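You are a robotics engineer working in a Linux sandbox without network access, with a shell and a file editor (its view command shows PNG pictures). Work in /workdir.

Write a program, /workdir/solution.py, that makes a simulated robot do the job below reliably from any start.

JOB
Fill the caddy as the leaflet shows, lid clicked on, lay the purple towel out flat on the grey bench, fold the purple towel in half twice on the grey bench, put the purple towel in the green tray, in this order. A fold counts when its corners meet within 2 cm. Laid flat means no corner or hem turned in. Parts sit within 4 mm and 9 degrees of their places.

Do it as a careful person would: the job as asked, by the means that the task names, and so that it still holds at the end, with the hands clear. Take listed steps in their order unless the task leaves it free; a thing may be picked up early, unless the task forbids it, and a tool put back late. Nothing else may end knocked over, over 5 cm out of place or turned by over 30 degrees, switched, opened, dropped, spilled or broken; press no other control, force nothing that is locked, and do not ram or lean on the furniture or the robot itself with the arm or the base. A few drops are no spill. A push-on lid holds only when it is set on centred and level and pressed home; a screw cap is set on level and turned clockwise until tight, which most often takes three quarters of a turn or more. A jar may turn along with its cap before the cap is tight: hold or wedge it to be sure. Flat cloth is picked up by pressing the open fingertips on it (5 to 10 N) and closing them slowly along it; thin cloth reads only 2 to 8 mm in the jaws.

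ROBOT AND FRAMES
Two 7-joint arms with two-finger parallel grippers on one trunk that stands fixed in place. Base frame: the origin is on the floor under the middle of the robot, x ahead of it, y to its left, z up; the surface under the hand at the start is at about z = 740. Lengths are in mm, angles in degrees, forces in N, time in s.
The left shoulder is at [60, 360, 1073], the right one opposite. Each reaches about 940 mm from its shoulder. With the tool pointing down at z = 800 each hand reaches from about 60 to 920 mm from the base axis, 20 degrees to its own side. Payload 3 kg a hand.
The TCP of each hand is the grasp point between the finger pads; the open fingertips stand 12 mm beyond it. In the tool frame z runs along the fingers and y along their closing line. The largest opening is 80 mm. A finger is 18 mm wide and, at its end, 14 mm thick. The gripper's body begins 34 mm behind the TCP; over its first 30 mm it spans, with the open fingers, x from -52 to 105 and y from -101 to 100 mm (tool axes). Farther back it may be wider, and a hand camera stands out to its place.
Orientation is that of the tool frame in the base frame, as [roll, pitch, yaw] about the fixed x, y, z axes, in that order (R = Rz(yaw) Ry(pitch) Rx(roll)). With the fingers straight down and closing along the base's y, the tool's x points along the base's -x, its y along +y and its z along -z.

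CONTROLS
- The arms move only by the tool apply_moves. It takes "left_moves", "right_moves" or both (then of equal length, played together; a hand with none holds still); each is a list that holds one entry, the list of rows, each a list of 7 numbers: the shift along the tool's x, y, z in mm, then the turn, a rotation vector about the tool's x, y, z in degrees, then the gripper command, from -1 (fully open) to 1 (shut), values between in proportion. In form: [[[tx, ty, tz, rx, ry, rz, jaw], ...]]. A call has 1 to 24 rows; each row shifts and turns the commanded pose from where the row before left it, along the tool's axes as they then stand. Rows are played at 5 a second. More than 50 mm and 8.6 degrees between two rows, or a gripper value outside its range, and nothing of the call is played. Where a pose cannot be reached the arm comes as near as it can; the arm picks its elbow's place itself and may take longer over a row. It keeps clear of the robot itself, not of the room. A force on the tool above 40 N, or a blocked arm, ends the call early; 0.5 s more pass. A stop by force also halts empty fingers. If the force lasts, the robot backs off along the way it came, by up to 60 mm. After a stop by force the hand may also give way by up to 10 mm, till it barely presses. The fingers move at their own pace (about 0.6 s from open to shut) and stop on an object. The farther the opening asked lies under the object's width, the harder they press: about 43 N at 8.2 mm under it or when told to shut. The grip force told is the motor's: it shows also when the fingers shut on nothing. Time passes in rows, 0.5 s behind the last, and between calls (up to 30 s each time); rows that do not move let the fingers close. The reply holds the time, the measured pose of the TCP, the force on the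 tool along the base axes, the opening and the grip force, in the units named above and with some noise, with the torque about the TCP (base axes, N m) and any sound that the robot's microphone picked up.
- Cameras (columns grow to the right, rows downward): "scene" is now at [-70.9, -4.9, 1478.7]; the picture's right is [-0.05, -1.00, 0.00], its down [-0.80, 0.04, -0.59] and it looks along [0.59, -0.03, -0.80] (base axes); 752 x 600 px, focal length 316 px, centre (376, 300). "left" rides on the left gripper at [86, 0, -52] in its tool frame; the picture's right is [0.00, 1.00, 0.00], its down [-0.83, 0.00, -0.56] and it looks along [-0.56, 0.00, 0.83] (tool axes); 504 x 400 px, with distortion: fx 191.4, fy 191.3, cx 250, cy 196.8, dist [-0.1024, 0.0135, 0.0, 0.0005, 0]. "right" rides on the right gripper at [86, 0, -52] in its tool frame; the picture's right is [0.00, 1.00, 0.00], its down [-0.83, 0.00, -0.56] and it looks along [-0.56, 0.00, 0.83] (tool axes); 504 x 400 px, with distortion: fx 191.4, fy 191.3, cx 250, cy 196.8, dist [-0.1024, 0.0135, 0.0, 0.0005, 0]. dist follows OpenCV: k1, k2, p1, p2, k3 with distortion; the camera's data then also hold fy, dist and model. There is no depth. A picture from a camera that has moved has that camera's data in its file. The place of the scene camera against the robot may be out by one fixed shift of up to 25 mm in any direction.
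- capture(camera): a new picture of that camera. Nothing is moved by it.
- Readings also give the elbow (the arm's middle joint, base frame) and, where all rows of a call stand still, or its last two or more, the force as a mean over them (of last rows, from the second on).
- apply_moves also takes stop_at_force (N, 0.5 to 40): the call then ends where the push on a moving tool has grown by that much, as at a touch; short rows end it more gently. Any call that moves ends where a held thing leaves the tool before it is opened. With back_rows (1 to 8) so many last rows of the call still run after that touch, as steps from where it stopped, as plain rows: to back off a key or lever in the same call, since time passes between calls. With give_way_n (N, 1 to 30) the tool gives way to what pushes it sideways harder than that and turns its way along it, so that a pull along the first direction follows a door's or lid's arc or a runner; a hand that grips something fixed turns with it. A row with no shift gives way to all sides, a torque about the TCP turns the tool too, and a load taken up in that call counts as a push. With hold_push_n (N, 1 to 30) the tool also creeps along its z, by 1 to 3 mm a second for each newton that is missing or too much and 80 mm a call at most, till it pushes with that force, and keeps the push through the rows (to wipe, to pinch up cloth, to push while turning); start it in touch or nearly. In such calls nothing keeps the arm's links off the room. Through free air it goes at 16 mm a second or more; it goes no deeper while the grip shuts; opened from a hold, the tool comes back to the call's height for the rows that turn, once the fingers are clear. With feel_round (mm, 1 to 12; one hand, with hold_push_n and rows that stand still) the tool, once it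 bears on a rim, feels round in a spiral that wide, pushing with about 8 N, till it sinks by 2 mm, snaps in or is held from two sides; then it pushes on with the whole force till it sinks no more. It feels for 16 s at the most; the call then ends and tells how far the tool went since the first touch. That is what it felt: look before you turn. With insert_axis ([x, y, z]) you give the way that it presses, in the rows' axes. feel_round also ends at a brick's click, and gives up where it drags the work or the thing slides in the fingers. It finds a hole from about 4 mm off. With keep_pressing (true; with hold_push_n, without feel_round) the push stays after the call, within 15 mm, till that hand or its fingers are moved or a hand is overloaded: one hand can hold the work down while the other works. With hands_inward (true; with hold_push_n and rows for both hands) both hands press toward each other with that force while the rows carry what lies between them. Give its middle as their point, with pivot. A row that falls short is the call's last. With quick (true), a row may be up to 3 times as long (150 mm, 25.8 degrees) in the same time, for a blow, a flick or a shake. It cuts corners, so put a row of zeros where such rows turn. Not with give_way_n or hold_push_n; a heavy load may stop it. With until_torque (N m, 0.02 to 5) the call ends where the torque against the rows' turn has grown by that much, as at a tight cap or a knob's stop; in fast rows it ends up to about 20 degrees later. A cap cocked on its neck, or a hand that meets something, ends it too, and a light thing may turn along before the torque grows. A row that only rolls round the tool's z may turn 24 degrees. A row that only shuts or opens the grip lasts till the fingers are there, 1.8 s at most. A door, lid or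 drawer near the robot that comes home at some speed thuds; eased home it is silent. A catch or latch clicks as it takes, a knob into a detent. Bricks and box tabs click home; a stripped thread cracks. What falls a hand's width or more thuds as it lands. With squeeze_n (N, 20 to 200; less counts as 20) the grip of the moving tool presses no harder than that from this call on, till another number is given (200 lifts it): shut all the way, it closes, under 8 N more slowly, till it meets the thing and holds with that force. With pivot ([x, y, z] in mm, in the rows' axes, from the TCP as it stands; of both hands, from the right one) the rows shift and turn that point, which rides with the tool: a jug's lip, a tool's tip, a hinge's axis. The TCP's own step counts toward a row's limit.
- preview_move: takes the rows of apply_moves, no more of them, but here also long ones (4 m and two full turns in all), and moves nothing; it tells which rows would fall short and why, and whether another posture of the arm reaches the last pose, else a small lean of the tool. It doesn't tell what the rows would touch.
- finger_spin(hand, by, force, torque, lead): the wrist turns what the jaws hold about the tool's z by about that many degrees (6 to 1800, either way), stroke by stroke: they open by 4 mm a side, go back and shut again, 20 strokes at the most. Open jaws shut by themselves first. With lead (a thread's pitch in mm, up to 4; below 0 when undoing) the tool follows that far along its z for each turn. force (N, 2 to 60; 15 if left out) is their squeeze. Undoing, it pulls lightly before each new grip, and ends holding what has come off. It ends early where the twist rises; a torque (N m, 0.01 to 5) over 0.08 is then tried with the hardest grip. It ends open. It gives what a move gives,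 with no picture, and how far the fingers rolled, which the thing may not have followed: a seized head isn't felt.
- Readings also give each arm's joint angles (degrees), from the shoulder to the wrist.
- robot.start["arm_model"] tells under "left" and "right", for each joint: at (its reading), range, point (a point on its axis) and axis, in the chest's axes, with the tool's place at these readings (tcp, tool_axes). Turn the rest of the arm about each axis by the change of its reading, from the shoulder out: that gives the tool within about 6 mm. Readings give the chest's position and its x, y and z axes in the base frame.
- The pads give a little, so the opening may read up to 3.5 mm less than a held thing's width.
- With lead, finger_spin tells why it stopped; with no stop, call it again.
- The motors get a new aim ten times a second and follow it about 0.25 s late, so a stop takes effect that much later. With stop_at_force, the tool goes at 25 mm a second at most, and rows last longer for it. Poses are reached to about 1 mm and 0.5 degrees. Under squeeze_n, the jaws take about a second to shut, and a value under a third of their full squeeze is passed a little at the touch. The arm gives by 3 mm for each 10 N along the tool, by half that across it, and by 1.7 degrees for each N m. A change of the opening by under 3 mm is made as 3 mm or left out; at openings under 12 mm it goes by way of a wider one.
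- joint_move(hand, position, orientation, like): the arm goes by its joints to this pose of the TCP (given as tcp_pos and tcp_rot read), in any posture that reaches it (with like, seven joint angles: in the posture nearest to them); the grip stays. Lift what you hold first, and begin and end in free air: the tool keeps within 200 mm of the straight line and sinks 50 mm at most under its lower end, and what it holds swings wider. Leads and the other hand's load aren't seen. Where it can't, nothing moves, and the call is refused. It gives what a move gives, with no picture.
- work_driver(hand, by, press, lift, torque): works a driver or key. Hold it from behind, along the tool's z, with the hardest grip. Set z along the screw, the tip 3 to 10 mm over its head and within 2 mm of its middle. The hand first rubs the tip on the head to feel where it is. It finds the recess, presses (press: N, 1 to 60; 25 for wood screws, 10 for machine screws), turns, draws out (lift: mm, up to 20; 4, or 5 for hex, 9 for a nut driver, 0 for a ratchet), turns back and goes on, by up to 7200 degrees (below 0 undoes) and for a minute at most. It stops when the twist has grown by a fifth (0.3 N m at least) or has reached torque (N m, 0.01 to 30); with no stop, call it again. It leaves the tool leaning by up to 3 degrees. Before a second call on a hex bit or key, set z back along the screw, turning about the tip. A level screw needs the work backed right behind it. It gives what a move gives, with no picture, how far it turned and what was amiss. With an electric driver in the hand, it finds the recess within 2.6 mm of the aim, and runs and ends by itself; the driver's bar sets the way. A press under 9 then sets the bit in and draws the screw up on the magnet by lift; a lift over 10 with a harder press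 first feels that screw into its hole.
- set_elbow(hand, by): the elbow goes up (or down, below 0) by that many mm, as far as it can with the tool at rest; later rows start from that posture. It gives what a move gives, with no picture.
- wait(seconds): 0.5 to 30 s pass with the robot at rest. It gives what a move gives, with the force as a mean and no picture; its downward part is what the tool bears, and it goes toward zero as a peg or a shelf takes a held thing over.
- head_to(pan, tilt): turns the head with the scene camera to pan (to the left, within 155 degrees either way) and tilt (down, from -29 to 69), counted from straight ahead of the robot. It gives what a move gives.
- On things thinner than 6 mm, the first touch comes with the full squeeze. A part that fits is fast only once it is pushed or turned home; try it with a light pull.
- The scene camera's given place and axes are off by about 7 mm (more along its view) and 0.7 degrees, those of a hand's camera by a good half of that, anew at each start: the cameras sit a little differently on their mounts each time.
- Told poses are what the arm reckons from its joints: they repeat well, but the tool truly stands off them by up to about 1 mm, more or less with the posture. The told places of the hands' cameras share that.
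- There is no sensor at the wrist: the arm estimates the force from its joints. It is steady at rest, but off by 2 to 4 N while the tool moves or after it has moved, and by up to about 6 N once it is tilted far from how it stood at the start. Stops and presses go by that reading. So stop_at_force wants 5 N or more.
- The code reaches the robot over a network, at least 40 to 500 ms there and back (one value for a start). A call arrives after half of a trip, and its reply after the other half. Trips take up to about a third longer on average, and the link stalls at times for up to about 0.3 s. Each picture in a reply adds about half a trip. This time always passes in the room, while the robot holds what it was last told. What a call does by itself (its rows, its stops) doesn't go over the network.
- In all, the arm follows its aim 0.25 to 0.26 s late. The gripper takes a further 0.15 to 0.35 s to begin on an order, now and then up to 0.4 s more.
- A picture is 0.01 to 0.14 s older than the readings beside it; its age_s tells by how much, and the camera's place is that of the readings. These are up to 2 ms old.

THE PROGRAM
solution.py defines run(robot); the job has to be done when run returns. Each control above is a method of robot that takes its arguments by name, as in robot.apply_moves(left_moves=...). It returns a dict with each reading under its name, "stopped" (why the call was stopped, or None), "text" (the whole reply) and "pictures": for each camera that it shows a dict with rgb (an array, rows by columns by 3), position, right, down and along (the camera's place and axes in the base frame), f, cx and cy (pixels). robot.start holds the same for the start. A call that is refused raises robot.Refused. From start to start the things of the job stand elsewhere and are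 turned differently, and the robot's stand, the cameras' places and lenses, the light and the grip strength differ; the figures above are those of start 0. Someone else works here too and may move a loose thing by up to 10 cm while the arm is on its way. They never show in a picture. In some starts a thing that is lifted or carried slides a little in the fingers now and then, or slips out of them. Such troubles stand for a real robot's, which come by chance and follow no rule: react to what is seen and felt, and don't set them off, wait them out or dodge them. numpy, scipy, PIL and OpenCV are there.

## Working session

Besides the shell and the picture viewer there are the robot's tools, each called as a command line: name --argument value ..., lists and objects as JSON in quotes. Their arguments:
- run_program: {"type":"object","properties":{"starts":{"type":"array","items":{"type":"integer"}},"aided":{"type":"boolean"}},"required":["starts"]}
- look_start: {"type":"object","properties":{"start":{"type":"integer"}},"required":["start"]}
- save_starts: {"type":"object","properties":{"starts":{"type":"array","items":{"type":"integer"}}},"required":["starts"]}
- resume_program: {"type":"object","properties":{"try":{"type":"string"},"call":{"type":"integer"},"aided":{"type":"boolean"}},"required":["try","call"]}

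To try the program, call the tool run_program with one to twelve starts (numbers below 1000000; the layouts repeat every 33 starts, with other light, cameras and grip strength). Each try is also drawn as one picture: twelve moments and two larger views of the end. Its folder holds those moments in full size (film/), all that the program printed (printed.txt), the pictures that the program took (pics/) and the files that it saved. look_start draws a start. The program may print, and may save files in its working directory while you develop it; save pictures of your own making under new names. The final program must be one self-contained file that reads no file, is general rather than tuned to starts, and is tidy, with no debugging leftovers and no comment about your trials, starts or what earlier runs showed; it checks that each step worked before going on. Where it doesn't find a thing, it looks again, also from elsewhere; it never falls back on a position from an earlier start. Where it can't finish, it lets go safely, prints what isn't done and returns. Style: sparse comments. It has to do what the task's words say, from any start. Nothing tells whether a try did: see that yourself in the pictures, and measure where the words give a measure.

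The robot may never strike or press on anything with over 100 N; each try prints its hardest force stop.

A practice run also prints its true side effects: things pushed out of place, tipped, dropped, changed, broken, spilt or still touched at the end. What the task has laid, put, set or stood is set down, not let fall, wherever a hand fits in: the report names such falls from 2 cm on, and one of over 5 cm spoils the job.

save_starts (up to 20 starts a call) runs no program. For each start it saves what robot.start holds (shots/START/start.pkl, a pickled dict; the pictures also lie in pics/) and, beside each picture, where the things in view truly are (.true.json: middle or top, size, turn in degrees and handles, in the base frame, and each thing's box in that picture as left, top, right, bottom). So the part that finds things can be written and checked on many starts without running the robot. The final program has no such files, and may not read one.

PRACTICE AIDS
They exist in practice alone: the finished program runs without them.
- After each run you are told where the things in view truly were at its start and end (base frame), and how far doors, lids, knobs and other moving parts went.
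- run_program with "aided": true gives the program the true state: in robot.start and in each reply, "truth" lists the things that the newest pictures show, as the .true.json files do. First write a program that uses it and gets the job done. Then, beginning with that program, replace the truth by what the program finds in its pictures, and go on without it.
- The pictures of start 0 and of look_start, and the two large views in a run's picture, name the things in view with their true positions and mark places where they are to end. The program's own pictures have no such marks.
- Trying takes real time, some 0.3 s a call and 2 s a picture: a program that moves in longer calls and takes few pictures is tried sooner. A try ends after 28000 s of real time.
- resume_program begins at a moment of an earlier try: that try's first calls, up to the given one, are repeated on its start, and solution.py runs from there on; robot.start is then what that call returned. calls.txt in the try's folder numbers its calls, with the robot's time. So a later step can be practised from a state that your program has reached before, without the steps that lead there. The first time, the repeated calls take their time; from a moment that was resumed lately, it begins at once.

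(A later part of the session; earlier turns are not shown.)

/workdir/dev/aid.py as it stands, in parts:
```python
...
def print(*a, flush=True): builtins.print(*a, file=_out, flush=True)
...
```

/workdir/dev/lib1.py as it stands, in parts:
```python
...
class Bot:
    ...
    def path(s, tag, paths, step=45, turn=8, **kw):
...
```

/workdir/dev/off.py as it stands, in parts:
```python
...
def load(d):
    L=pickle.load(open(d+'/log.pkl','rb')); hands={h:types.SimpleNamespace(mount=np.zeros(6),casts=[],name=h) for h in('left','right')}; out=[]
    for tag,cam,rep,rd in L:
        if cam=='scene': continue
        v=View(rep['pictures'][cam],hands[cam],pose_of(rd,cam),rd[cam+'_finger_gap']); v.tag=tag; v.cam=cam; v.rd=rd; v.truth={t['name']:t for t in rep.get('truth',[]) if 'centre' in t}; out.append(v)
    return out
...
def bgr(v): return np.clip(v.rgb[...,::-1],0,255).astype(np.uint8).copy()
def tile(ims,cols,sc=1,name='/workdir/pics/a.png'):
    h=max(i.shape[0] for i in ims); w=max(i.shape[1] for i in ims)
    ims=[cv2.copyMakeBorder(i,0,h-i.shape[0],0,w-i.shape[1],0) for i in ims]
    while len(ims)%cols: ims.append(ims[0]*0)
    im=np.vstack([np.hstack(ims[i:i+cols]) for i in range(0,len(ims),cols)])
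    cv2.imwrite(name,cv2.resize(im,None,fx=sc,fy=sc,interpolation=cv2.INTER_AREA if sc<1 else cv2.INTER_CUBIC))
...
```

```bash
cd /workdir && python3 sum.py 088 v | cut -c1-260
```

```text
== 088_start13 
  looks {'stick': 3}
   #29 jar put_in apply  ! stopped in row 8 (right hand): the force on the tool changed by as much as was asked
   #32 jar put_in apply  ! stopped in row 6 (right hand): the force on the tool changed by as much as was asked
   #36 jar put_in apply  ! stopped in row 10 (right hand): the force on the tool changed by as much as was asked
   #36 NOTE lower_in jar put_in True tries 3 [ 1.4 -0.4  0.1]
   #55 NOTE slid lid 0.29/0.52 [ 1.2  1.3 -1. ] [ 1.2 -0.1  0.1]
   #59 lid put_in apply  ! stopped in row 8 (right hand): the force on the tool changed by as much as was asked
   #74 NOTE withdraw block pick_up
   #86 NOTE slid block 0.13/0.82 [0.6 1.3 1.9] [2.1 0.1 2.1]
   #131 stick carry apply     REFUSED joint_move it found no way there; nothing moved
   #134 NOTE slid stick 0.66/0.81 [-0.5  0.8  0. ] [1.  0.4 0.4]
   #156 stick put_in apply  ! stopped in row 14 (right hand): the force on the tool changed by as much as was asked
   #234 NOTE slid pen 0.37/0.90 [-1.4 -1.5 -3. ] [-0.4 -1.3 -1.2]
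   #239 pen put_in apply  ! stopped in row 3 (right hand): the force on the tool changed by as much as was asked
   #244 pen put_in apply  ! stopped in row 5 (right hand): the force on the tool changed by as much as was asked
   #248 pen put_in apply  ! stopped in row 14 (right hand): the force on the tool changed by as much as was asked
   #248 NOTE lower_in pen put_in True tries 3 [-1.4 -0.1  2.1]
   #259 END t=358 jar [0,-1,0] t0; lid [0,-1,0] t0; block [-1,0,0] t0 y0; bottle [0,0,0] t0 y0; stick [1,2,0] t2; file [0,-1,0] t0 y0; brush [0,0,2] t0; pen [0,0,0] t0
   #268 [237,249] y26 b53 a0.47 0.48 42.0
   #287 [339,279] y1 b6 a1.00 | FLAT 1.0 8.0
   #299 CLEAR fold_across right 11
   #308 [169,285] y1 b9 a0.50 sq0.5 true0.6 | STRIP right [0,-6] left [1,-7] z[8,9] w[167,163] ledges[0,0] side[0,4] 0.52 15.0
   #320 [175,153] y3 b11 a0.27 | PACK B[0,-6] C[3,-11] D[1,5] z[3,8,17,22] spread 16 0.28 31.0
   #335 [176,152] y16 b13 a0.27 | PACK B[0,-6] C[4,-13] D[-2,6] z[7,12,23,26] spread 19 0.27 36.0
   gaps ['[4.2, 4.4]', '[4.7, 4.5]', '[6.7]', '[9.8]'] 
== 088_start2 
  looks {'block': 7}
   #34 jar put_in apply  ! stopped in row 10 (right hand): the force on the tool changed by as much as was asked
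   #51 NOTE slid lid 0.41/0.69 [-0.4 -0.  -0.8] [-0.5  0.3 -0.2]
   #54 lid put_in apply  ! stopped in row 9 (right hand): the force on the tool changed by as much as was asked
   #76 NOTE withdraw block carry
   #77 block carry apply     REFUSED joint_move it found no way there; nothing moved
   #78 block carry apply  ! right hand out of reach, approached as far as the arm can: row 1 (row 1: joint 5, 6 at its end (1 is at the shoulder); short by 33.0 mm and 0.0 d
   #78 block carry apply     REFUSED joint_move it found no way there; nothing moved
   #79 block carry apply  ! right hand out of reach, approached as far as the arm can: row 1 (row 1: joint 5, 6 at its end (1 is at the shoulder); short by 38.0 mm and 0.0 d
   #79 block carry apply     REFUSED joint_move it found no way there; nothing moved
   #80 block carry apply  ! right hand out of reach, approached as far as the arm can: row 1 (row 1: joint 5, 6 at its end (1 is at the shoulder); short by 38.0 mm and 0.0 d
   #80 block carry apply     REFUSED joint_move it found no way there; nothing moved
   #81 block carry apply     REFUSED joint_move it found no way there; nothing moved
   #83 block set_down apply  ! stopped in row 4 (right hand): the force on the tool changed by as much as was asked
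   #95 NOTE withdraw block carry
   #96 block carry apply     REFUSED joint_move it found no way there; nothing moved
   #97 block carry apply  ! right hand out of reach, approached as far as the arm can: row 1 (row 1: joint 5, 6 at its end (1 is at the shoulder); short by 34.0 mm and 0.0 d
   #97 block carry apply     REFUSED joint_move it found no way there; nothing moved
   #98 block carry apply  ! right hand out of reach, approached as far as the arm can: row 1 (row 1: joint 5, 6 at its end (1 is at the shoulder); short by 38.0 mm and 0.0 d
   #98 block carry apply     REFUSED joint_move it found no way there; nothing moved
   #99 block carry apply  ! right hand out of reach, approached as far as the arm can: row 1 (row 1: joint 5, 6 at its end (1 is at the shoulder); short by 38.0 mm and 0.0 d
   #99 block carry apply     REFUSED joint_move it found no way there; nothing moved
   #100 block carry apply     REFUSED joint_move it found no way there; nothing moved
   #102 block set_down apply  ! stopped in row 4 (right hand): the force on the tool changed by as much as was asked
   #108 block pick_up apply     REFUSED joint_move it found no way there; nothing moved
   #109 block pick_up apply     REFUSED joint_move it found no way there; nothing moved
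   #109 NOTE withdraw block pick_up
   #110 block pick_up apply  ! right hand out of reach, approached as far as the arm can: row 3 (row 3: joint 1, 6 at its end (1 is at the shoulder); short by 10.0 mm and 0.0 d
   #112 block pick_up apply     REFUSED joint_move it found no way there; nothing moved
   #113 block pick_up apply     REFUSED joint_move it found no way there; nothing moved
   #113 TROUBLE block pick_up the right hand cannot reach [ 313. -219.  802.]
   #113 TROUBLE block install the right hand cannot reach [ 313. -219.  802.]
   #132 NOTE slid bottle 0.25/0.49 [-2.2 -0.4 -1.1] [-1.1  0.1 -1.3]
   #135 bottle put_in apply  ! stopped in row 10 (right hand): the force on the tool changed by as much as was asked
   #157 stick carry apply     REFUSED joint_move it found no way there; nothing moved
   #160 NOTE slid stick 0.07/0.88 [ 0.9 -1.1  0.3] [ 0.2 -1.3  1.6]
   #184 NOTE slid file 0.73/0.88 [-1.9  0.   2. ] [-0.3 -0.  -0.2]
   #234 NOTE slid pen 0.72/0.88 [-0.3  0.2 -1.6] [-1.   0.2 -0.2]
   #238 NOTE slid pen 0.57/0.84 [-3.2 -0.3 -1.5] [-0.2 -0.5  1.3]
   #242 pen put_in apply  ! stopped in row 5 (right hand): the force on the tool changed by as much as was asked
   #245 pen put_in apply  ! stopped in row 4 (right hand): the force on the tool changed by as much as was asked
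   #248 pen put_in apply  ! stopped in row 5 (right hand): the force on the tool changed by as much as was asked
   #252 pen put_in apply  ! stopped in row 6 (right hand): the force on the tool changed by as much as was asked
   #255 pen put_in apply  ! stopped in row 5 (right hand): the force on the tool changed by as much as was asked
   #258 pen put_in apply  ! stopped in row 5 (right hand): the force on the tool changed by as much as was asked
   #265 pen put_in apply  ! stopped in row 4 (right hand): the force on the tool changed by as much as was asked
   #266 NOTE lower_in pen put_in False tries 7 [-1.6  1.2 27.7]
   #274 pen put_in apply  ! stopped in row 4 (right hand): the force on the tool changed by as much as was asked
   #278 pen put_in apply  ! stopped in row 4 (right hand): the force on the tool changed by as much as was asked
   #281 pen put_in apply  ! stopped in row 3 (right hand): the force on the tool changed by as much as was asked
   #285 pen put_in apply  ! stopped in row 3 (right hand): the force on the tool changed by as much as was asked
   #288 pen put_in apply  ! stopped in row 7 (right hand): the force on the tool changed by as much as was asked
   #295 pen put_in apply  ! stopped in row 5 (right hand): the force on the tool changed by as much as was asked
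   #300 pen put_in apply  ! stopped in row 6 (right hand): the force on the tool changed by as much as was asked
   #305 pen put_in apply  ! stopped in row 6 (right hand): the force on the tool changed by as much as was asked
   #310 pen put_in apply  ! stopped in row 4 (right hand): the force on the tool changed by as much as was asked
   #314 pen put_in apply  ! stopped in row 6 (right hand): the force on the tool changed by as much as was asked
   #320 pen put_in apply  ! stopped in row 5 (right hand): the force on the tool changed by as much as was asked
   #323 pen put_in apply  ! stopped in row 6 (right hand): the force on the tool changed by as much as was asked
   #326 pen put_in apply  ! stopped in row 14 (right hand): the force on the tool changed by as much as was asked
   #326 NOTE lower_in pen put_in True tries 13 [-4.5 -0.   1.9]
   #353 block set_down apply  ! stopped in row 4 (right hand): the force on the tool changed by as much as was asked
   #366 block set_down apply  ! stopped in row 4 (right hand): the force on the tool changed by as much as was asked
   #382 NOTE slid block 0.10/0.78 [-1.8  0.   0.2] [-0.1 -0.6  1. ]
   #387 block put_in apply  ! stopped in row 10 (right hand): the force on the tool changed by as much as was asked
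   #402 END t=544 jar [0,-1,0] t0; lid [0,-1,0] t0; block [-1,-1,0] t0 y0; bottle [0,0,0] t0 y0; stick [-1,2,0] t3; file [0,-1,0] t0 y0; brush [-1,0,2] t0; pen [-1,-4,0] t5
   #411 [236,248] y26 b52 a0.47 0.48 42.0
   #419 spread pinch apply  ! stopped in row 8 (right hand): the held thing left the tool
   #430 SHORT spread 7
   #439 [334,284] y2 b29 a0.94 | FLAT 0.95 20.0
   #448 FAIL spread pinch Slip() [4.5, 0.0]
   #448 FAIL spread Slip() [4.5, 0.0]
   #457 [332,277] y-1 b17 a0.95 | FLAT 0.97 17.0
   #486 [319,279] y6 b15 a0.90 | FLAT 0.9 28.0
   #505 FAIL spread pinch Slip() [4.6, 0.0]
   #505 FAIL spread Slip() [4.6, 0.0]
   #512 [326,279] y5 b32 a0.92 | FLAT 0.92 24.0
   #529 [333,280] y6 b46 a0.90 | FLAT 0.9 42.0
   #548 [336,281] y9 b33 a0.93 | FLAT 0.93 23.0
   #575 [304,278] y5 b6 a0.89 | FLAT 0.9 30.0
   #592 [305,280] y0 b9 a0.89 | FLAT 0.9 36.0
   #598 MOVED
   #598 FAIL spread pinch Slip() [40.3, 40.5]
   #598 FAIL spread Slip() [40.3, 40.5]
   #607 [304,281] y0 b10 a0.89 | FLAT 0.9 36.0
   #622 [312,283] y0 b10 a0.90 | FLAT 0.9 20.0
   #639 [305,282] y1 b8 a0.89 | FLAT 0.9 19.0
   #656 [308,283] y3 b9 a0.89 | FLAT 0.9 18.0
   #677 [309,281] y2 b9 a0.89 | FLAT 0.9 19.0
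   #694 [302,280] y2 b6 a0.88 | FLAT 0.89 19.0
   #721 [295,287] y-0 b13 a0.86 | FLAT 0.84 28.0
   #738 [296,280] y-3 b8 a0.86 | FLAT 0.86 19.0
   #765 [291,280] y0 b6 a0.84 | FLAT 0.85 21.0
   #773 spread pinch apply  ! stopped in row 9 (left hand): the held thing left the tool
   #782 Not done: folding the towel and putting it away: the towel could not be laid flat and folded
   gaps ['[6.1, 5.8]', '[4.6, 4.0]', '[5.4, 3.5]', '[4.3, 3.2]', '[5.4, 4.2]', '[4.5, 3.8]', '[5.1, 4.2]', '[4.8, 5.4]', '[4.6, 4.2]', '[4.5, 4.6]', '[4.5, 4.6]', '[4.6, 4.5]', '[4.5, 4.5]', '[4.5, 4.5]', '[4.5, 4.5]', '[5.0, 6.7]', '[4.5, 4.2]', '[4.2, 4.5]',
== 088_start31 
  looks {'block': 6, 'pen': 3, 'stick': 5, 'brush': 3, 'file': 3}
   #36 jar put_in apply  ! stopped in row 10 (right hand): the force on the tool changed by as much as was asked
   #54 NOTE slid lid 0.16/0.55 [-3.3  0.   4.8] [ 0.9  0.1 -0.3]
   #61 press_lid apply  ! the right tool went since the first touch: [0.1, -0.4, -0.3]
   #61 press_lid apply  ! stopped in row 4 (right hand): it sank and bears again, or is held from two sides
   #107 stick carry apply     REFUSED joint_move it found no way there; nothing moved
   #109 stick carry joint  ! the right forearm leant on something, up to 16 N
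   #109 stick carry joint  ! stopped (right hand): the arm was blocked (forearm on something outside)
   #111 stick carry joint  ! the right forearm leant on something, up to 17 N
   #111 stick carry joint  ! stopped (right hand): the arm was blocked (forearm on something outside)
   #112 stick carry apply  ! the right forearm leant on something, up to 11 N
   #113 stick carry joint  ! the right forearm leant on something, up to 54 N
   #113 stick carry joint  ! stopped (right hand): the arm was blocked (forearm on something outside)
   #118 stick set_down apply  ! stopped in row 12 (right hand): the force on the tool changed by as much as was asked
   #133 stick carry apply     REFUSED joint_move it found no way there; nothing moved
   #136 NOTE slid stick 0.11/0.76 [-2.   1.2 -1.8] [-0.3  0.2 -1.4]
   #139 stick put_in apply  ! stopped in row 14 (right hand): the force on the tool changed by as much as was asked
   #161 brush set_down apply  ! stopped in row 4 (right hand): the force on the tool changed by as much as was asked
   #187 file put_in apply  ! stopped in row 14 (right hand): the force on the tool changed by as much as was asked
   #211 block put_in apply  ! stopped in row 5 (right hand): the force on the tool changed by as much as was asked
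   #214 block put_in apply  ! stopped in row 6 (right hand): the force on the tool changed by as much as was asked
   #221 block put_in apply  ! stopped in row 6 (right hand): the force on the tool changed by as much as was asked
   #224 block put_in apply  ! stopped in row 5 (right hand): the force on the tool changed by as much as was asked
   #228 block put_in apply  ! stopped in row 7 (right hand): the force on the tool changed by as much as was asked
   #231 block put_in apply  ! stopped in row 8 (right hand): the force on the tool changed by as much as was asked
   #234 block put_in apply  ! stopped in row 8 (right hand): the force on the tool changed by as much as was asked
   #235 NOTE lower_in block put_in False tries 7 [ 0.9 -0.7 15.8]
   #238 NOTE slid block 0.07/0.32 [-8.3  0.1  1. ] [-2.8  0.5 -0.7]
   #241 block put_in apply  ! stopped in row 10 (right hand): the force on the tool changed by as much as was asked
   #268 NOTE slid bottle 0.20/0.40 [-1.9  0.5 -0.6] [ 0.2  0.7 -0.8]
   #328 brush put_in apply  ! stopped in row 10 (right hand): the force on the tool changed by as much as was asked
   #345 END t=565 jar [0,-1,0] t0; lid [0,-1,0] t0; block [0,-1,0] t90 y0; bottle [0,0,0] t0 y-1; stick [0,2,0] t2; file [-1,0,0] t0 y0; brush [1,0,2] t0; pen [0,0,0] t0
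   #354 [237,249] y26 b53 a0.47 0.48 42.0
   #373 [339,279] y0 b6 a1.00 | FLAT 1.0 8.0
   #394 [160,302] y1 b19 a0.49 sq2.0 true-0.6 | STRIP right [-24,-14] left [-42,-11] z[5,3] w[153,157] ledges[0,0] side[0,4] 0.49 23.0
   #410 [261,274] y-1 b79 a0.67 | FLAT 0.68 38.0
   #427 [340,279] y-1 b6 a1.00 | FLAT 1.0 8.0
   #450 [167,293] y0 b15 a0.50 sq-0.8 true-2.3 | STRIP right [42,-2] left [42,0] z[3,3] w[164,157] ledges[0,0] side[0,0] 0.49 24.0
   #462 [175,154] y1 b13 a0.27 | PACK B[43,-2] C[13,19] D[3,-9] z[3,3,53,12] spread 43 0.27 53.0
   #477 [168,146] y-8 b12 a0.24 | PACK B[42,0] C[9,12] D[3,-11] z[7,7,49,17] spread 42 0.25 54.0
   gaps ['[4.9, 4.6]', '[4.3, 4.3]', '[4.3]', '[4.6, 4.3]', '[4.1, 4.3]', '[9.9]', '[9.3]'] 
```

```bash
cd /workdir && grep -n -E '^#(9[0-9]|1[01][0-9]) |block' runs/088_start31/out.txt | grep -v 'put_in' | cut -c1-210 | head -70
```

```text
126:#70 block close_look apply  t=114.9  | r p[331.4, -369.3, 885.3] f[0, 1, -1] gap 52.8 gf 0 q[-6, -21, 6, 171, 3, 42, -4] e-348 real 226
128:>> CLOSE block True 0.87 err [-0.1  0.5 -0.2] tilt 0.0/90 yaw 0.1 true miss [-279.  -55.  -24.]
129:>> PLAN block inf None
130:>> PLAN block inf None
167:#91 pen close_look apply  t=151.7  | r p[596.4, -302.7, 880.3] f[0, 0, 0] gap 18.6 gf 0 q[-1, 19, 7, 122, -1, 49, 7] e-353 real 296
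171:#93 block close_look apply  t=155.2  | r p[331.7, -367.5, 848.3] f[-1, 0, 0] gap 18.6 gf 0 q[-5, -12, 4, 171, 2, 33, -3] e-356 real 302
173:>> CLOSE block True 0.90 err [-0.1  0.3  0. ] tilt 0.0/90 yaw 0.1 true miss [-279.  -55.  -24.]
174:>> PLAN block inf None
175:>> PLAN block inf None
176:#95 overlook apply  t=158.8  | r p[430.4, -242.4, 929.7] f[-1, 1, 0] gap 18.6 gf 0 q[3, -4, 12, 144, 7, 60, 11] e-339 real 309
179:#97 stick close_look apply  t=161.3  | r p[419.3, -277.0, 851.6] f[-1, 2, -1] gap 18.6 gf 0 q[1, 14, 9, 137, 5, 66, 7] e-343 real 313
183:#99 stick pick_up apply  t=166.8  | r p[419.3, -276.8, 851.7] f[-1, 2, -1] gap 15.4 gf 0 q[1, 13, 9, 137, 5, 66, 7] e-344 real 324
185:#100 stick pick_up apply  t=171.4  | r p[315.9, -310.2, 886.6] f[-1, 1, -1] gap 15.4 gf 0 q[7, -20, -8, 171, 28, 48, -142] e-375 real 330
189:#102 stick pick_up apply  t=173.1  | r p[316.0, -310.2, 886.6] f[-1, 1, -2] gap 15.4 gf 0 q[7, -21, -8, 171, 28, 47, -142] e-375 real 334
191:#103 stick pick_up apply {'stop_at_force': 8} t=175.9  | r p[315.4, -310.5, 835.8] f[-1, 1, -2] gap 15.4 gf 0 q[12, -8, -10, 170, 38, 37, -152] e-365 real 338
193:#104 stick pick_up apply  t=177.6  | r p[315.1, -310.4, 836.0] f[-1, 1, -2] gap 4.6 gf 30 q[12, -8, -10, 171, 39, 37, -153] e-366 real 341
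195:#105 stick pick_up apply  t=179.0  | r p[316.0, -310.7, 881.7] f[0, 1, -1] gap 4.6 gf 30 q[8, -20, -9, 171, 28, 46, -144] e-376 real 344
198:#107 stick carry apply  t=181.0  | r p[315.3, -310.4, 923.6] f[-2, 1, -1] gap 4.6 gf 30 q[5, -29, -8, 171, 23, 55, -138] e-378 real 350
201:#108 stick carry apply  t=183.1  | r p[315.2, -311.2, 1039.2] f[-1, 0, -1] gap 4.6 gf 30 q[2, -44, -6, 162, 18, 77, -129] e-375 real 356
203:#109 stick carry joint  t=185.7 STOP | r p[392.8, -337.0, 1036.2] f[0, 0, 0] gap 4.6 gf 30 q[12, -42, -20, 164, 17, 51, -87] e-421 real 362
205:   ! stopped (right hand): the arm was blocked (forearm on something outside)
207:#110 stick carry apply  t=186.9  | r p[392.6, -336.9, 1036.1] f[0, 0, 0] gap 4.6 gf 30 q[12, -42, -20, 164, 17, 51, -87] e-421 real 365
209:#111 stick carry joint  t=188.3 STOP | r p[396.1, -339.9, 1034.3] f[-1, 0, -1] gap 4.6 gf 30 q[12, -42, -21, 164, 17, 50, -86] e-422 real 368
211:   ! stopped (right hand): the arm was blocked (forearm on something outside)
213:#112 stick carry apply  t=189.6  | r p[396.0, -339.8, 1034.3] f[-1, 1, -1] gap 4.6 gf 30 q[12, -42, -21, 164, 17, 50, -86] e-422 real 370
216:#113 stick carry joint  t=191.9 STOP | r p[401.7, -346.4, 1030.3] f[-1, 0, -1] gap 4.6 gf 30 q[10, -41, -19, 165, 19, 47, -84] e-410 real 376
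218:   ! stopped (right hand): the arm was blocked (forearm on something outside)
220:#114 stick carry apply  t=193.2  | r p[401.8, -346.2, 1030.3] f[0, 0, -1] gap 4.6 gf 30 q[10, -41, -19, 165, 19, 47, -84] e-410 real 378
222:#115 stick carry joint  t=195.5  | r p[316.0, -309.7, 924.6] f[0, 1, -1] gap 4.6 gf 30 q[6, -28, -8, 170, 23, 55, -137] e-378 real 384
224:#116 stick carry apply  t=197.1  | r p[316.1, -310.8, 863.7] f[-1, 1, -1] gap 4.6 gf 30 q[10, -15, -10, 171, 31, 43, -146] e-375 real 389
226:#117 stick set_down apply  t=198.1  | r p[316.1, -309.7, 859.8] f[0, 1, 0] gap 4.6 gf 30 q[11, -14, -10, 171, 32, 42, -146] e-374 real 392
228:#118 stick set_down apply {'stop_at_force': 6} t=201.7 STOP | r p[316.4, -310.1, 836.0] f[0, 1, -1] gap 4.6 gf 30 q[13, -8, -11, 170, 37, 38, -152] e-367 real 401
232:#119 stick let_go apply  t=203.7  | r p[315.5, -309.6, 836.1] f[-1, 1, -1] gap 15.7 gf 0 q[13, -8, -11, 170, 38, 38, -152] e-367 real 405
290:#147 block close_look apply  t=257.8  | r p[332.8, -368.3, 848.0] f[-1, 0, -1] gap 15.4 gf 0 q[2, -12, -4, 171, -2, 32, 0] e-364 real 503
292:>> CLOSE block True 0.90 err [-0.   0.5  0.2] tilt 0.0/90 yaw 0.1 true miss [-279.  -56.  -24.]
293:>> PLAN block inf None
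294:>> PLAN block inf None
326:#164 block close_look apply  t=284.2  | r p[332.1, -368.2, 838.7] f[-1, 1, -1] gap 44.4 gf 0 q[2, -9, -4, 171, -2, 30, 0] e-363 real 544
328:>> CLOSE block True 0.90 err [0.  0.9 0.4] tilt 0.0/90 yaw 0.1 true miss [-279.  -56.  -24.]
329:>> PLAN block 107 ('76/42', '-89/41', 24, array([ 0. , 18. , 30.4]))
330:>> PLAN block 64 ('76/42', '-75/42', 24, array([ 0. , 18. , 30.4]))
386:#194 block close_look apply  t=329.6  | r p[331.2, -366.7, 800.9] f[0, 0, 0] gap 28.4 gf 0 q[0, 1, -1, 170, 0, 21, -2] e-362 real 633
388:>> CLOSE block True 0.89 err [0.7 0.7 0.3] tilt 0.1/90 yaw 0.2 true miss [-279.  -56.  -24.]
389:>> PLAN block 32 ('166/-29', '0/-30', 70, array([ 0. ,  0. , 30.4]))
390:#196 block pick_up apply  t=332.6  | r p[331.6, -366.7, 800.4] f[0, 1, 0] gap 79.5 gf 0 q[0, 1, -1, 170, 0, 21, -2] e-361 real 639
392:#197 block pick_up apply  t=338.4  | r p[259.6, -366.9, 796.5] f[-1, 2, -1] gap 79.5 gf 0 q[-9, 1, 4, 171, 8, 38, -178] e-367 real 646
394:#198 block pick_up apply  t=339.4  | r p[259.2, -366.8, 794.4] f[-1, 1, 0] gap 79.5 gf 0 q[-9, 2, 4, 170, 8, 38, -178] e-368 real 648
398:#200 block pick_up apply  t=341.1  | r p[259.3, -367.6, 794.4] f[0, 1, 0] gap 79.5 gf 0 q[-9, 2, 4, 170, 7, 38, -177] e-368 real 651
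400:#201 block pick_up apply {'stop_at_force': 8} t=342.9  | r p[259.2, -366.8, 770.3] f[0, 0, -1] gap 79.5 gf 0 q[-9, 8, 4, 169, 7, 32, -178] e-373 real 653
402:#202 block pick_up apply  t=343.9  | r p[259.0, -367.0, 770.3] f[0, 1, -1] gap 79.5 gf 0 q[-9, 8, 4, 169, 8, 32, -179] e-373 real 655
404:#203 block pick_up apply  t=345.0  | r p[260.2, -367.1, 770.6] f[0, 0, -1] gap 79.5 gf 0 q[-9, 8, 4, 169, 8, 33, -178] e-373 real 656
406:#204 block pick_up apply  t=347.1  | r p[260.1, -366.8, 771.7] f[0, 1, 3] gap 55.4 gf 9 q[-9, 8, 4, 169, 8, 33, -178] e-373 real 660
408:#205 block pick_up apply  t=348.3  | r p[259.4, -367.1, 792.3] f[0, 1, -3] gap 55.4 gf 9 q[-9, 2, 4, 170, 8, 37, -177] e-368 real 663
410:#206 block carry apply  t=350.8  | r p[259.6, -367.6, 917.9] f[0, 0, -2] gap 55.4 gf 9 q[-8, -28, 3, 170, 6, 68, -176] e-344 real 669
412:#207 block carry joint  t=355.7  | r p[538.0, -312.1, 918.2] f[0, -2, 0] gap 55.4 gf 9 q[90, 16, -71, 146, 91, 4, -66] e-243 real 680
414:#208 block carry apply  t=357.4  | r p[537.5, -312.6, 811.5] f[0, -1, 1] gap 55.4 gf 9 q[78, 43, -58, 140, 126, 22, -87] e-133 real 684
417:>> INHAND block 0.28/0.34 foot [0. 0. 0.] turn [0. 0. 0.]
478:#236 block carry apply  t=395.0  | r p[540.4, -314.5, 918.4] f[1, -1, 0] gap 55.4 gf 9 q[88, 15, -69, 146, 89, 3, -65] e-252 real 767
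480:#237 block carry joint  t=396.1  | r p[541.2, -314.3, 918.1] f[1, -1, 0] gap 55.4 gf 9 q[89, 16, -70, 146, 90, 4, -65] e-244 real 770
482:#238 block carry apply  t=397.8  | r p[541.5, -314.6, 811.2] f[0, -1, 1] gap 55.4 gf 9 q[77, 42, -57, 139, 125, 21, -86] e-137 real 774
485:>> INHAND block 0.07/0.32 foot [-10.2   0.1   1.9] turn [ -0.  -10.   -0.3]
486:>> NOTE slid block 0.07/0.32 [-8.3  0.1  1. ] [-2.8  0.5 -0.7]
493:#242 block let_go apply  t=404.9  | r p[537.8, -315.1, 792.9] f[1, -2, 1] gap 79.5 gf 0 q[70, 40, -50, 138, 104, 20, -70] e-156 real 790
495:#243 block let_go apply  t=406.1  | r p[537.6, -314.7, 821.4] f[0, -1, -2] gap 79.5 gf 0 q[72, 34, -53, 140, 96, 18, -65] e-174 real 792
497:#244 block close_look apply  t=408.0  | r p[538.3, -315.2, 961.7] f[0, -1, 0] gap 79.5 gf 0 q[112, 28, -100, 148, 57, 27, -34] e-204 real 795
499:#245 block close_look joint  t=412.0  | r p[616.1, -314.6, 960.9] f[0, 1, -1] gap 79.5 gf 0 q[5, 15, -1, 113, 1, 64, 4] e-345 real 802
501:#246 block close_look apply  t=413.4  | r p[616.7, -314.1, 861.1] f[0, 1, 0] gap 79.5 gf 0 q[5, 25, -1, 116, 2, 52, 3] e-342 real 804
504:#248 block close_look apply  t=415.9  | r p[543.1, -289.6, 851.3] f[-1, 1, -2] gap 79.5 gf 0 q[7, 18, 0, 129, 2, 49, 6] e-336 real 809
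507:>> CLOSE block True 0.92 err [0.1 0.4 0.3] tilt 0.2/90 yaw 0.3 true miss [ 0. -1.  0.]
686:>> END t=565 jar [0,-1,0] t0; lid [0,-1,0] t0; block [0,-1,0] t90 y0; bottle [0,0,0] t0 y-1; stick [0,2,0] t2; file [-1,0,0] t0 y0; brush [1,0,2] t0; pen [0,0,0] t0
```

```bash
cd /workdir && awk '/^>> SEE #373/,/^>> SEE #394/' runs/088_start31/out.txt | cut -c1-290; awk '/^>> SEE #427/,/^>> SEE #450/' runs/088_start31/out.txt | grep -E 'live|GAPS|!' | cut -c1-200
```

```text
>> SEE #373 [339,279] y0 b6 a1.00 | FLAT [[304,144,4],[306,-133,5],[-30,-131,3],[-29,142,3]] near 292 1.0 8.0
#374 fold_across pinch apply  t=625.7  | r p[522.7, 28.6, 1002.0] f[0, 0, -1] gap 44.7 gf 0 q[42, 23, -6, 95, 14, 79, 31] e-233 real 1225
     live [[596,172,744],[598,-105,745],[262,-103,743],[263,170,743]] 748.0
#375 fold_across pinch apply  t=626.9  | r p[522.7, 28.6, 1001.9] f[0, 0, -1] gap 44.7 gf 0 q[42, 23, -6, 95, 14, 79, 31] e-233 real 1227
     live [[596,172,744],[598,-105,745],[262,-103,743],[263,170,743]] 748.0
#376 fold_across pinch joint  t=629.9  | r p[424.8, -84.1, 838.9] f[0, 1, -1] gap 44.7 gf 0 q[82, 16, -41, 145, 24, 26, 113] e-223 real 1231
     live [[596,172,744],[598,-105,745],[262,-103,743],[263,170,743]] 748.0
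#377 fold_across pinch apply  t=630.9  | r p[424.8, -84.1, 838.8] f[1, 1, -1] gap 44.7 gf 0 q[82, 16, -41, 144, 24, 26, 113] e-224 real 1233
     live [[596,172,744],[598,-105,745],[262,-103,743],[263,170,743]] 748.0
#378 fold_across pinch apply  t=632.1  | l p[429.5, 430.6, 1039.0] f[-1, 3, 0] gap 44.7 gf 0 q[-6, -28, -5, 152, -3, 56, -9] e358 real 1235
     live [[596,172,744],[598,-105,745],[262,-103,743],[263,170,743]] 748.0
#379 fold_across pinch apply  t=635.8  | l p[424.7, 149.4, 836.8] f[-2, 1, 1] gap 44.7 gf 0 q[24, 8, 6, 152, -2, 20, -62] e302 real 1240
     live [[596,172,744],[598,-105,745],[262,-103,743],[263,170,743]] 748.0
#382 fold_across pinch apply  t=638.4  | l p[424.6, 150.3, 757.5] f[-2, 1, 0] gap 44.7 gf 0 q[26, 23, 3, 149, -7, 8, -59] e271 | r p[425.0, -84.8, 758.7] f[0, 0, -1] gap 44.7 gf 0 q[69, 29, -25, 140, 42, 18, 100] e-168 real 1246
     live [[596,172,745],[598,-105,745],[262,-103,743],[263,170,743]] 748.0
#383 fold_across pinch apply {'hold_push_n': 7.5} t=645.5  | l p[425.6, 149.5, 756.0] f[0, 1, 6] gap 4.3 gf 30 q[26, 23, 2, 149, -7, 8, -59] e269 | r p[425.1, -83.9, 756.3] f[0, 1, 7] gap 4.3 gf 30 q[69, 29, -24, 140, 42, 17, 100] e-167 real 1271
     live [[576,173,745],[577,-105,745],[292,-113,743],[280,166,743]] 760.0
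#384 fold_across pinch apply  t=647.0  | l p[424.6, 150.4, 787.1] f[-2, 1, -1] gap 4.3 gf 31 q[24, 17, 5, 151, -6, 13, -60] e284 | r p[424.2, -84.5, 786.3] f[0, 0, -2] gap 4.3 gf 29 q[74, 24, -30, 142, 36, 20, 105] e-184 real 1276
     live [[566,174,745],[568,-103,745],[293,-114,743],[283,164,743]] 787.0
GAPS fold_across pinch [4.3, 4.3]
#385 fold_across apply  t=651.1  | l p[316.8, 147.6, 929.0] f[1, 0, 1] gap 4.3 gf 30 q[22, -19, 12, 161, 24, 49, -73] e354 | r p[316.9, -91.1, 929.1] f[-1, 2, -2] gap 4.3 gf 30 q[150, 34, -106, 149, 47, 66, 98] e-212 real 1292
     live [[296,165,767],[322,-103,766],[303,-124,790],[289,152,769]] 930.0
#386 fold_across apply  t=656.9  | l p[490.7, 148.3, 766.8] f[0, 1, 0] gap 4.3 gf 30 q[9, 27, 14, 137, 7, 21, -74] e304 | r p[489.6, -90.6, 766.2] f[0, 1, 0] gap 4.3 gf 30 q[90, 51, -56, 124, 64, 51, 79] e-86 real 1319
     live [[390,169,743],[387,-108,743],[364,-122,743],[349,156,743]] 769.0
#387 fold_across apply  t=658.1  | l p[488.9, 147.7, 765.9] f[-2, -1, 0] gap 4.3 gf 30 q[6, 31, 16, 127, 9, 41, -76] e314 | r p[489.5, -91.0, 765.0] f[-1, 2, -2] gap 4.3 gf 30 q[80, 52, -53, 115, 57, 68, 82] e-95 real 1324
     live [[389,167,743],[386,-108,743],[363,-123,744],[347,155,743]] 767.0
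#388 fold_across apply  t=669.5  | l p[489.4, 148.1, 765.7] f[0, 2, 0] gap 30.2 gf 0 q[6, 31, 16, 127, 9, 42, -76] e313 | r p[489.4, -91.1, 764.7] f[-1, 1, -2] gap 30.4 gf 0 q[80, 52, -53, 115, 57, 68, 82] e-95 real 1359
     live [[389,167,743],[386,-108,743],[362,-123,745],[347,155,743]] 764.0
#389 fold_across apply  t=673.1  | l p[514.3, 147.9, 889.6] f[0, -1, 1] gap 30.2 gf 0 q[7, 12, 16, 132, 10, 43, -75] e321 | r p[514.5, -91.6, 888.7] f[0, 1, -2] gap 30.4 gf 0 q[95, 42, -70, 122, 49, 64, 86] e-123 real 1368
     live [[389,167,743],[386,-108,743],[362,-123,745],[347,155,743]] 763.0
#390 see_towel apply  t=676.8  | l p[428.9, 430.1, 1040.0] f[-3, -1, -1] gap 30.2 gf 0 q[-16, -29, 5, 152, 3, 56, -13] e331 real 1373
     live [[389,167,743],[386,-108,743],[362,-123,745],[347,155,743]] 763.0
#391 see_towel apply  t=677.9  | r p[514.4, -91.3, 888.7] f[-1, 0, -2] gap 30.4 gf 0 q[95, 42, -70, 121, 49, 64, 86] e-124 real 1375
     live [[389,167,743],[386,-108,743],[362,-123,745],[347,155,743]] 763.0
#392 see_towel joint  t=680.8  | r p[490.1, 28.3, 921.7] f[0, 0, -1] gap 30.4 gf 0 q[44, 24, -6, 106, 16, 66, 29] e-224 real 1379
     live [[389,167,743],[386,-108,743],[362,-123,745],[347,155,743]] 763.0
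#393 see_towel apply  t=681.8  | r p[490.1, 28.2, 921.8] f[-1, 1, -1] gap 30.4 gf 0 q[44, 24, -6, 106, 16, 67, 29] e-224 real 1380
     live [[389,167,743],[386,-108,743],[362,-123,745],[347,155,743]] 763.0
LEDGE 0.0
LEDGE 0.0
LEDGE 0.0
LEDGE 4.5
>> SEE #394 [160,302] y1 b19 a0.49 sq2.0 true-0.6 | STRIP right [-24,-14] left [-42,-11] z[5,3] w[153,157] ledges[0,0] side[0,4] 0.49 23.0
     live [[267,168,743],[261,-103,743],[599,-117,745],[604,162,746]] 748.0
     live [[267,168,743],[261,-103,743],[599,-117,745],[604,162,746]] 748.0
     live [[267,168,743],[261,-103,743],[599,-117,745],[604,162,746]] 748.0
     live [[267,168,743],[261,-103,743],[599,-117,745],[604,162,746]] 748.0
     live [[267,168,743],[261,-103,743],[599,-117,745],[604,162,746]] 748.0
     live [[267,168,743],[261,-103,743],[599,-117,745],[604,162,746]] 748.0
     live [[267,168,743],[261,-103,743],[599,-117,745],[604,162,746]] 748.0
     live [[286,170,743],[282,-109,743],[579,-115,745],[582,164,746]] 758.0
     live [[286,169,743],[280,-108,743],[569,-115,745],[574,164,746]] 788.0
GAPS fold_across pinch [4.1, 4.3]
     live [[284,164,768],[282,-111,769],[299,-111,765],[301,166,765]] 930.0
     live [[347,168,743],[342,-108,743],[384,-110,743],[389,168,743]] 767.0
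     live [[347,168,743],[336,-107,743],[378,-110,743],[389,168,743]] 767.0
     live [[347,168,743],[336,-107,743],[378,-109,743],[389,168,743]] 764.0
     live [[347,168,743],[336,-107,743],[378,-109,743],[389,168,743]] 764.0
     live [[347,168,743],[336,-107,743],[378,-109,743],[389,168,743]] 764.0
     live [[347,168,743],[336,-107,743],[378,-109,743],[389,168,743]] 764.0
     live [[347,168,743],[336,-107,743],[378,-109,743],[389,168,743]] 764.0
     live [[347,168,743],[336,-107,743],[378,-109,743],[389,168,743]] 764.0
     live [[347,168,743],[336,-107,743],[378,-109,743],[389,168,743]] 764.0
     live [[347,168,743],[336,-107,743],[378,-109,743],[389,168,743]] 764.0
```

```bash
cd /workdir && grep -E 'PLAN stick|^#(13[0-5]) ' runs/088_start31/out.txt | cut -c1-170; grep -E '^(10[7-9]|11[0-3]) ' runs/088_start31/calls.txt | cut -c1-400; echo; awk '/^>> SEE #411/,/^>> SEE #656/' runs/088_start2/out.txt | grep -E 'SEE|GAPS|FAIL' | cut -c1-200; awk '/^>> SEE #411/,/^>> SEE #439/' runs/088_start2/out.txt | grep -A1 -E '^#4(19|2[0-9]|3[0-4])' | sed -E 's/ (f|q)\[[^]]*\]//g; s/ real.*//; s/ e-?[0-9]+//g' | cut -c1-170
```

```text
>> PLAN stick 16 ('120/-26', '-29/-30', 5, array([ 0. ,  0. , 86.9]))
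>> PLAN stick 14 ('105/-25', '-29/-30', 5, array([ 0. ,  0. , 86.9]))
#130 stick pick_up apply  t=225.5  | r p[317.8, -307.9, 836.8] f[-1, 0, 0] gap 4.6 gf 30 q[-15, -10, 21, 172, 53, 36, -148] e-336 real 441
#131 stick pick_up apply  t=227.0  | r p[318.1, -307.7, 881.4] f[-1, 1, -1] gap 4.6 gf 30 q[-16, -23, 20, 173, 46, 47, -140] e-320 real 444
#133 stick carry apply  t=228.9  | r p[317.9, -307.7, 920.7] f[-1, 1, -1] gap 4.6 gf 30 q[-18, -32, 19, 172, 42, 57, -136] e-303 real 449
#134 stick carry apply  t=230.5  | r p[318.6, -308.0, 975.9] f[-1, 0, -2] gap 4.6 gf 30 q[-18, -42, 16, 169, 36, 68, -130] e-291 real 453
#135 stick carry joint  t=236.7  | r p[586.4, -220.5, 975.1] f[0, -2, 1] gap 4.6 gf 30 q[-5, 2, 21, 137, -50, 29, 88] e-337 real 466
>> PLAN stick 7 ('45/0', '0/0', 5, array([  0.,   0., 104.]))
107 181.0 s apply_moves
108 183.1 s apply_moves
109 185.7 s joint_move
110 186.9 s apply_moves
111 188.3 s joint_move
112 189.6 s apply_moves
113 191.9 s joint_move

>> SEE #411 [236,248] y26 b52 a0.47 0.48 42.0
GAPS spread pinch [6.1, 5.8]
GAPS spread pinch [4.6, 4.0]
>> SEE #439 [334,284] y2 b29 a0.94 | FLAT [[292,139,4],[277,-140,3],[-6,-148,3],[-44,126,3]] near 289 0.95 20.0
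>> FAIL spread pinch Slip() [4.5, 0.0]
>> FAIL spread Slip() [4.5, 0.0]
>> SEE #457 [332,277] y-1 b17 a0.95 | FLAT [[274,134,4],[257,-143,3],[-62,-130,-3],[-52,137,-11]] near 289 0.97 17.0
GAPS spread pinch [5.4, 3.5]
GAPS spread pinch [4.3, 3.2]
>> SEE #486 [319,279] y6 b15 a0.90 | FLAT [[269,160,4],[301,-116,3],[-20,-141,3],[7,126,3]] near 289 0.9 28.0
GAPS spread pinch [5.4, 4.2]
>> FAIL spread pinch Slip() [4.6, 0.0]
>> FAIL spread Slip() [4.6, 0.0]
>> SEE #512 [326,279] y5 b32 a0.92 | FLAT [[249,160,4],[276,-117,3],[-53,-142,-1],[8,121,3]] near 289 0.92 24.0
GAPS spread pinch [4.5, 3.8]
>> SEE #529 [333,280] y6 b46 a0.90 | FLAT [[261,174,4],[300,-102,3],[-34,-132,3],[9,132,3]] near 289 0.9 42.0
GAPS spread pinch [5.1, 4.2]
>> SEE #548 [336,281] y9 b33 a0.93 | FLAT [[254,184,6],[312,-86,3],[-21,-144,3],[11,127,3]] near 289 0.93 23.0
GAPS spread pinch [4.8, 5.4]
GAPS spread pinch [4.6, 4.2]
>> SEE #575 [304,278] y5 b6 a0.89 | FLAT [[277,158,6],[301,-119,3],[1,-139,3],[15,133,4]] near 289 0.9 30.0
GAPS spread pinch [4.5, 4.6]
>> SEE #592 [305,280] y0 b9 a0.89 | FLAT [[272,142,7],[273,-136,3],[-15,-134,8],[9,136,4]] near 289 0.9 36.0
>> FAIL spread pinch Slip() [40.3, 40.5]
>> FAIL spread Slip() [40.3, 40.5]
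>> SEE #607 [304,281] y0 b10 a0.89 | FLAT [[272,142,7],[273,-136,3],[-15,-134,8],[9,136,4]] near 289 0.9 36.0
GAPS spread pinch [4.5, 4.6]
>> SEE #622 [312,283] y0 b10 a0.90 | FLAT [[273,143,7],[277,-134,3],[-6,-137,3],[12,137,4]] near 289 0.9 20.0
GAPS spread pinch [4.6, 4.5]
>> SEE #639 [305,282] y1 b8 a0.89 | FLAT [[265,146,7],[273,-131,3],[6,-139,3],[7,134,4]] near 289 0.9 19.0
GAPS spread pinch [4.5, 4.5]
>> SEE #656 [308,283] y3 b9 a0.89 | FLAT [[265,156,6],[285,-121,3],[8,-140,3],[5,132,3]] near 289 0.9 18.0
#419 spread pinch apply {'hold_push_n': 7.5} t=572.4 STOP | l p[340.4, 118.8, 756.9] gap 24.3 gf 0 | r p[388.0, -81.5, 756.6] gap 23.8 gf 1
   ! stopped in row 8 (right hand): the held thing left the tool
--
#420 spread pinch apply  t=578.4  | l p[340.9, 118.8, 756.6] gap 6.2 gf 6 | r p[388.3, -81.5, 756.5] gap 5.8 gf 9
     live [[460,60,743],[560,-28,746],[390,-102,751],[337,143,742]] 781.0
#421 spread pinch apply  t=579.7  | l p[340.2, 118.6, 786.8] gap 6.1 gf 5 | r p[387.9, -81.9, 787.4] gap 5.8 gf 9
     live [[460,60,743],[560,-28,746],[389,-102,782],[338,142,769]] 787.0
--
#422 spread apply  t=581.7  | l p[339.1, 118.4, 758.7] gap 40.2 gf 0 | r p[387.8, -83.6, 758.2] gap 39.7 gf 0
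     live [[460,60,743],[561,-27,746],[389,-113,754],[323,143,744]] 781.0
#423 spread pinch apply  t=582.5  | r p[387.8, -83.6, 758.2] gap 39.7 gf 0
     live [[460,60,743],[561,-27,746],[389,-113,754],[323,143,744]] 781.0
#424 spread pinch apply  t=584.0  | r p[387.9, -83.4, 838.0] gap 39.7 gf 0
     live [[460,60,743],[561,-27,746],[387,-116,743],[324,143,743]] 781.0
#425 spread pinch apply  t=584.8  | l p[339.5, 119.3, 758.0] gap 40.2 gf 0
     live [[460,60,743],[561,-27,746],[387,-116,743],[324,143,743]] 781.0
#426 spread pinch apply  t=586.3  | l p[339.0, 119.7, 837.9] gap 40.2 gf 0
     live [[460,60,743],[561,-27,746],[387,-116,743],[304,143,743]] 781.0
#427 spread pinch apply  t=587.8  | l p[339.1, 119.4, 758.9] gap 40.2 gf 0 | r p[387.7, -83.3, 758.2] gap 39.7 gf 0
     live [[460,60,743],[561,-27,746],[387,-115,743],[303,143,743]] 781.0
#428 spread pinch apply {'hold_push_n': 4.5} t=594.6  | l p[339.5, 119.0, 756.3] gap 4.6 gf 43 | r p[388.2, -83.3, 756.5] gap 4.2 gf 30
     live [[460,59,743],[563,-27,746],[392,-105,743],[322,140,742]] 781.0
#429 spread pinch apply  t=595.9  | l p[338.6, 119.3, 787.4] gap 4.6 gf 43 | r p[388.1, -83.7, 787.4] gap 4.0 gf 30
     live [[460,59,743],[563,-27,746],[392,-117,772],[334,140,756]] 789.0
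--
#430 spread apply  t=599.9  | l p[658.5, 149.7, 1097.3] gap 4.5 gf 43 | r p[657.8, -77.1, 1096.3] gap 2.6 gf 43
     live [[686,167,799],[705,-75,802],[647,-106,1057],[652,165,1063]] 1099.0
--
#431 spread apply  t=605.4  | l p[339.5, 150.8, 786.5] gap 4.5 gf 43 | r p[339.5, -78.9, 786.4] gap 2.6 gf 43
     live [[616,181,744],[575,-83,743],[319,-108,751],[323,166,756]] 787.0
#432 spread apply  t=608.6  | l p[340.2, 148.0, 788.3] gap 60.5 gf 0 | r p[340.0, -75.3, 789.4] gap 60.2 gf 0
     live [[615,181,744],[575,-83,743],[338,-108,743],[278,163,743]] 766.0
#433 spread apply  t=610.2  | l p[288.0, 154.9, 766.8] gap 60.5 gf 0 | r p[289.5, -82.1, 769.2] gap 60.2 gf 0
     live [[581,175,744],[568,-103,743],[287,-112,743],[245,162,743]] 757.0
#434 spread apply  t=611.7  | l p[312.3, 132.0, 834.1] gap 60.5 gf 0 | r p[287.0, -83.7, 834.0] gap 60.2 gf 0
     live [[581,175,744],[566,-104,743],[283,-112,743],[245,162,743]] 760.0
```

```bash
cd /workdir && cat > dev/tv.py <<'EOF'
import sys; sys.path.insert(0,'/workdir/dev')
from off import *
d=glob.glob('/workdir/runs/%s*'%sys.argv[1])[0]; V=[v for v in load(d) if sys.argv[2] in v.tag]
idx=[int(x) for x in sys.argv[3].split(',')]
print(len(V))
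tile([bgr(V[i])[20:330,50:450] for i in idx],3,1.0)
EOF
python3 dev/tv.py 088_start2 see_towel 0,1,2,3,4,8
```

```text
19
```

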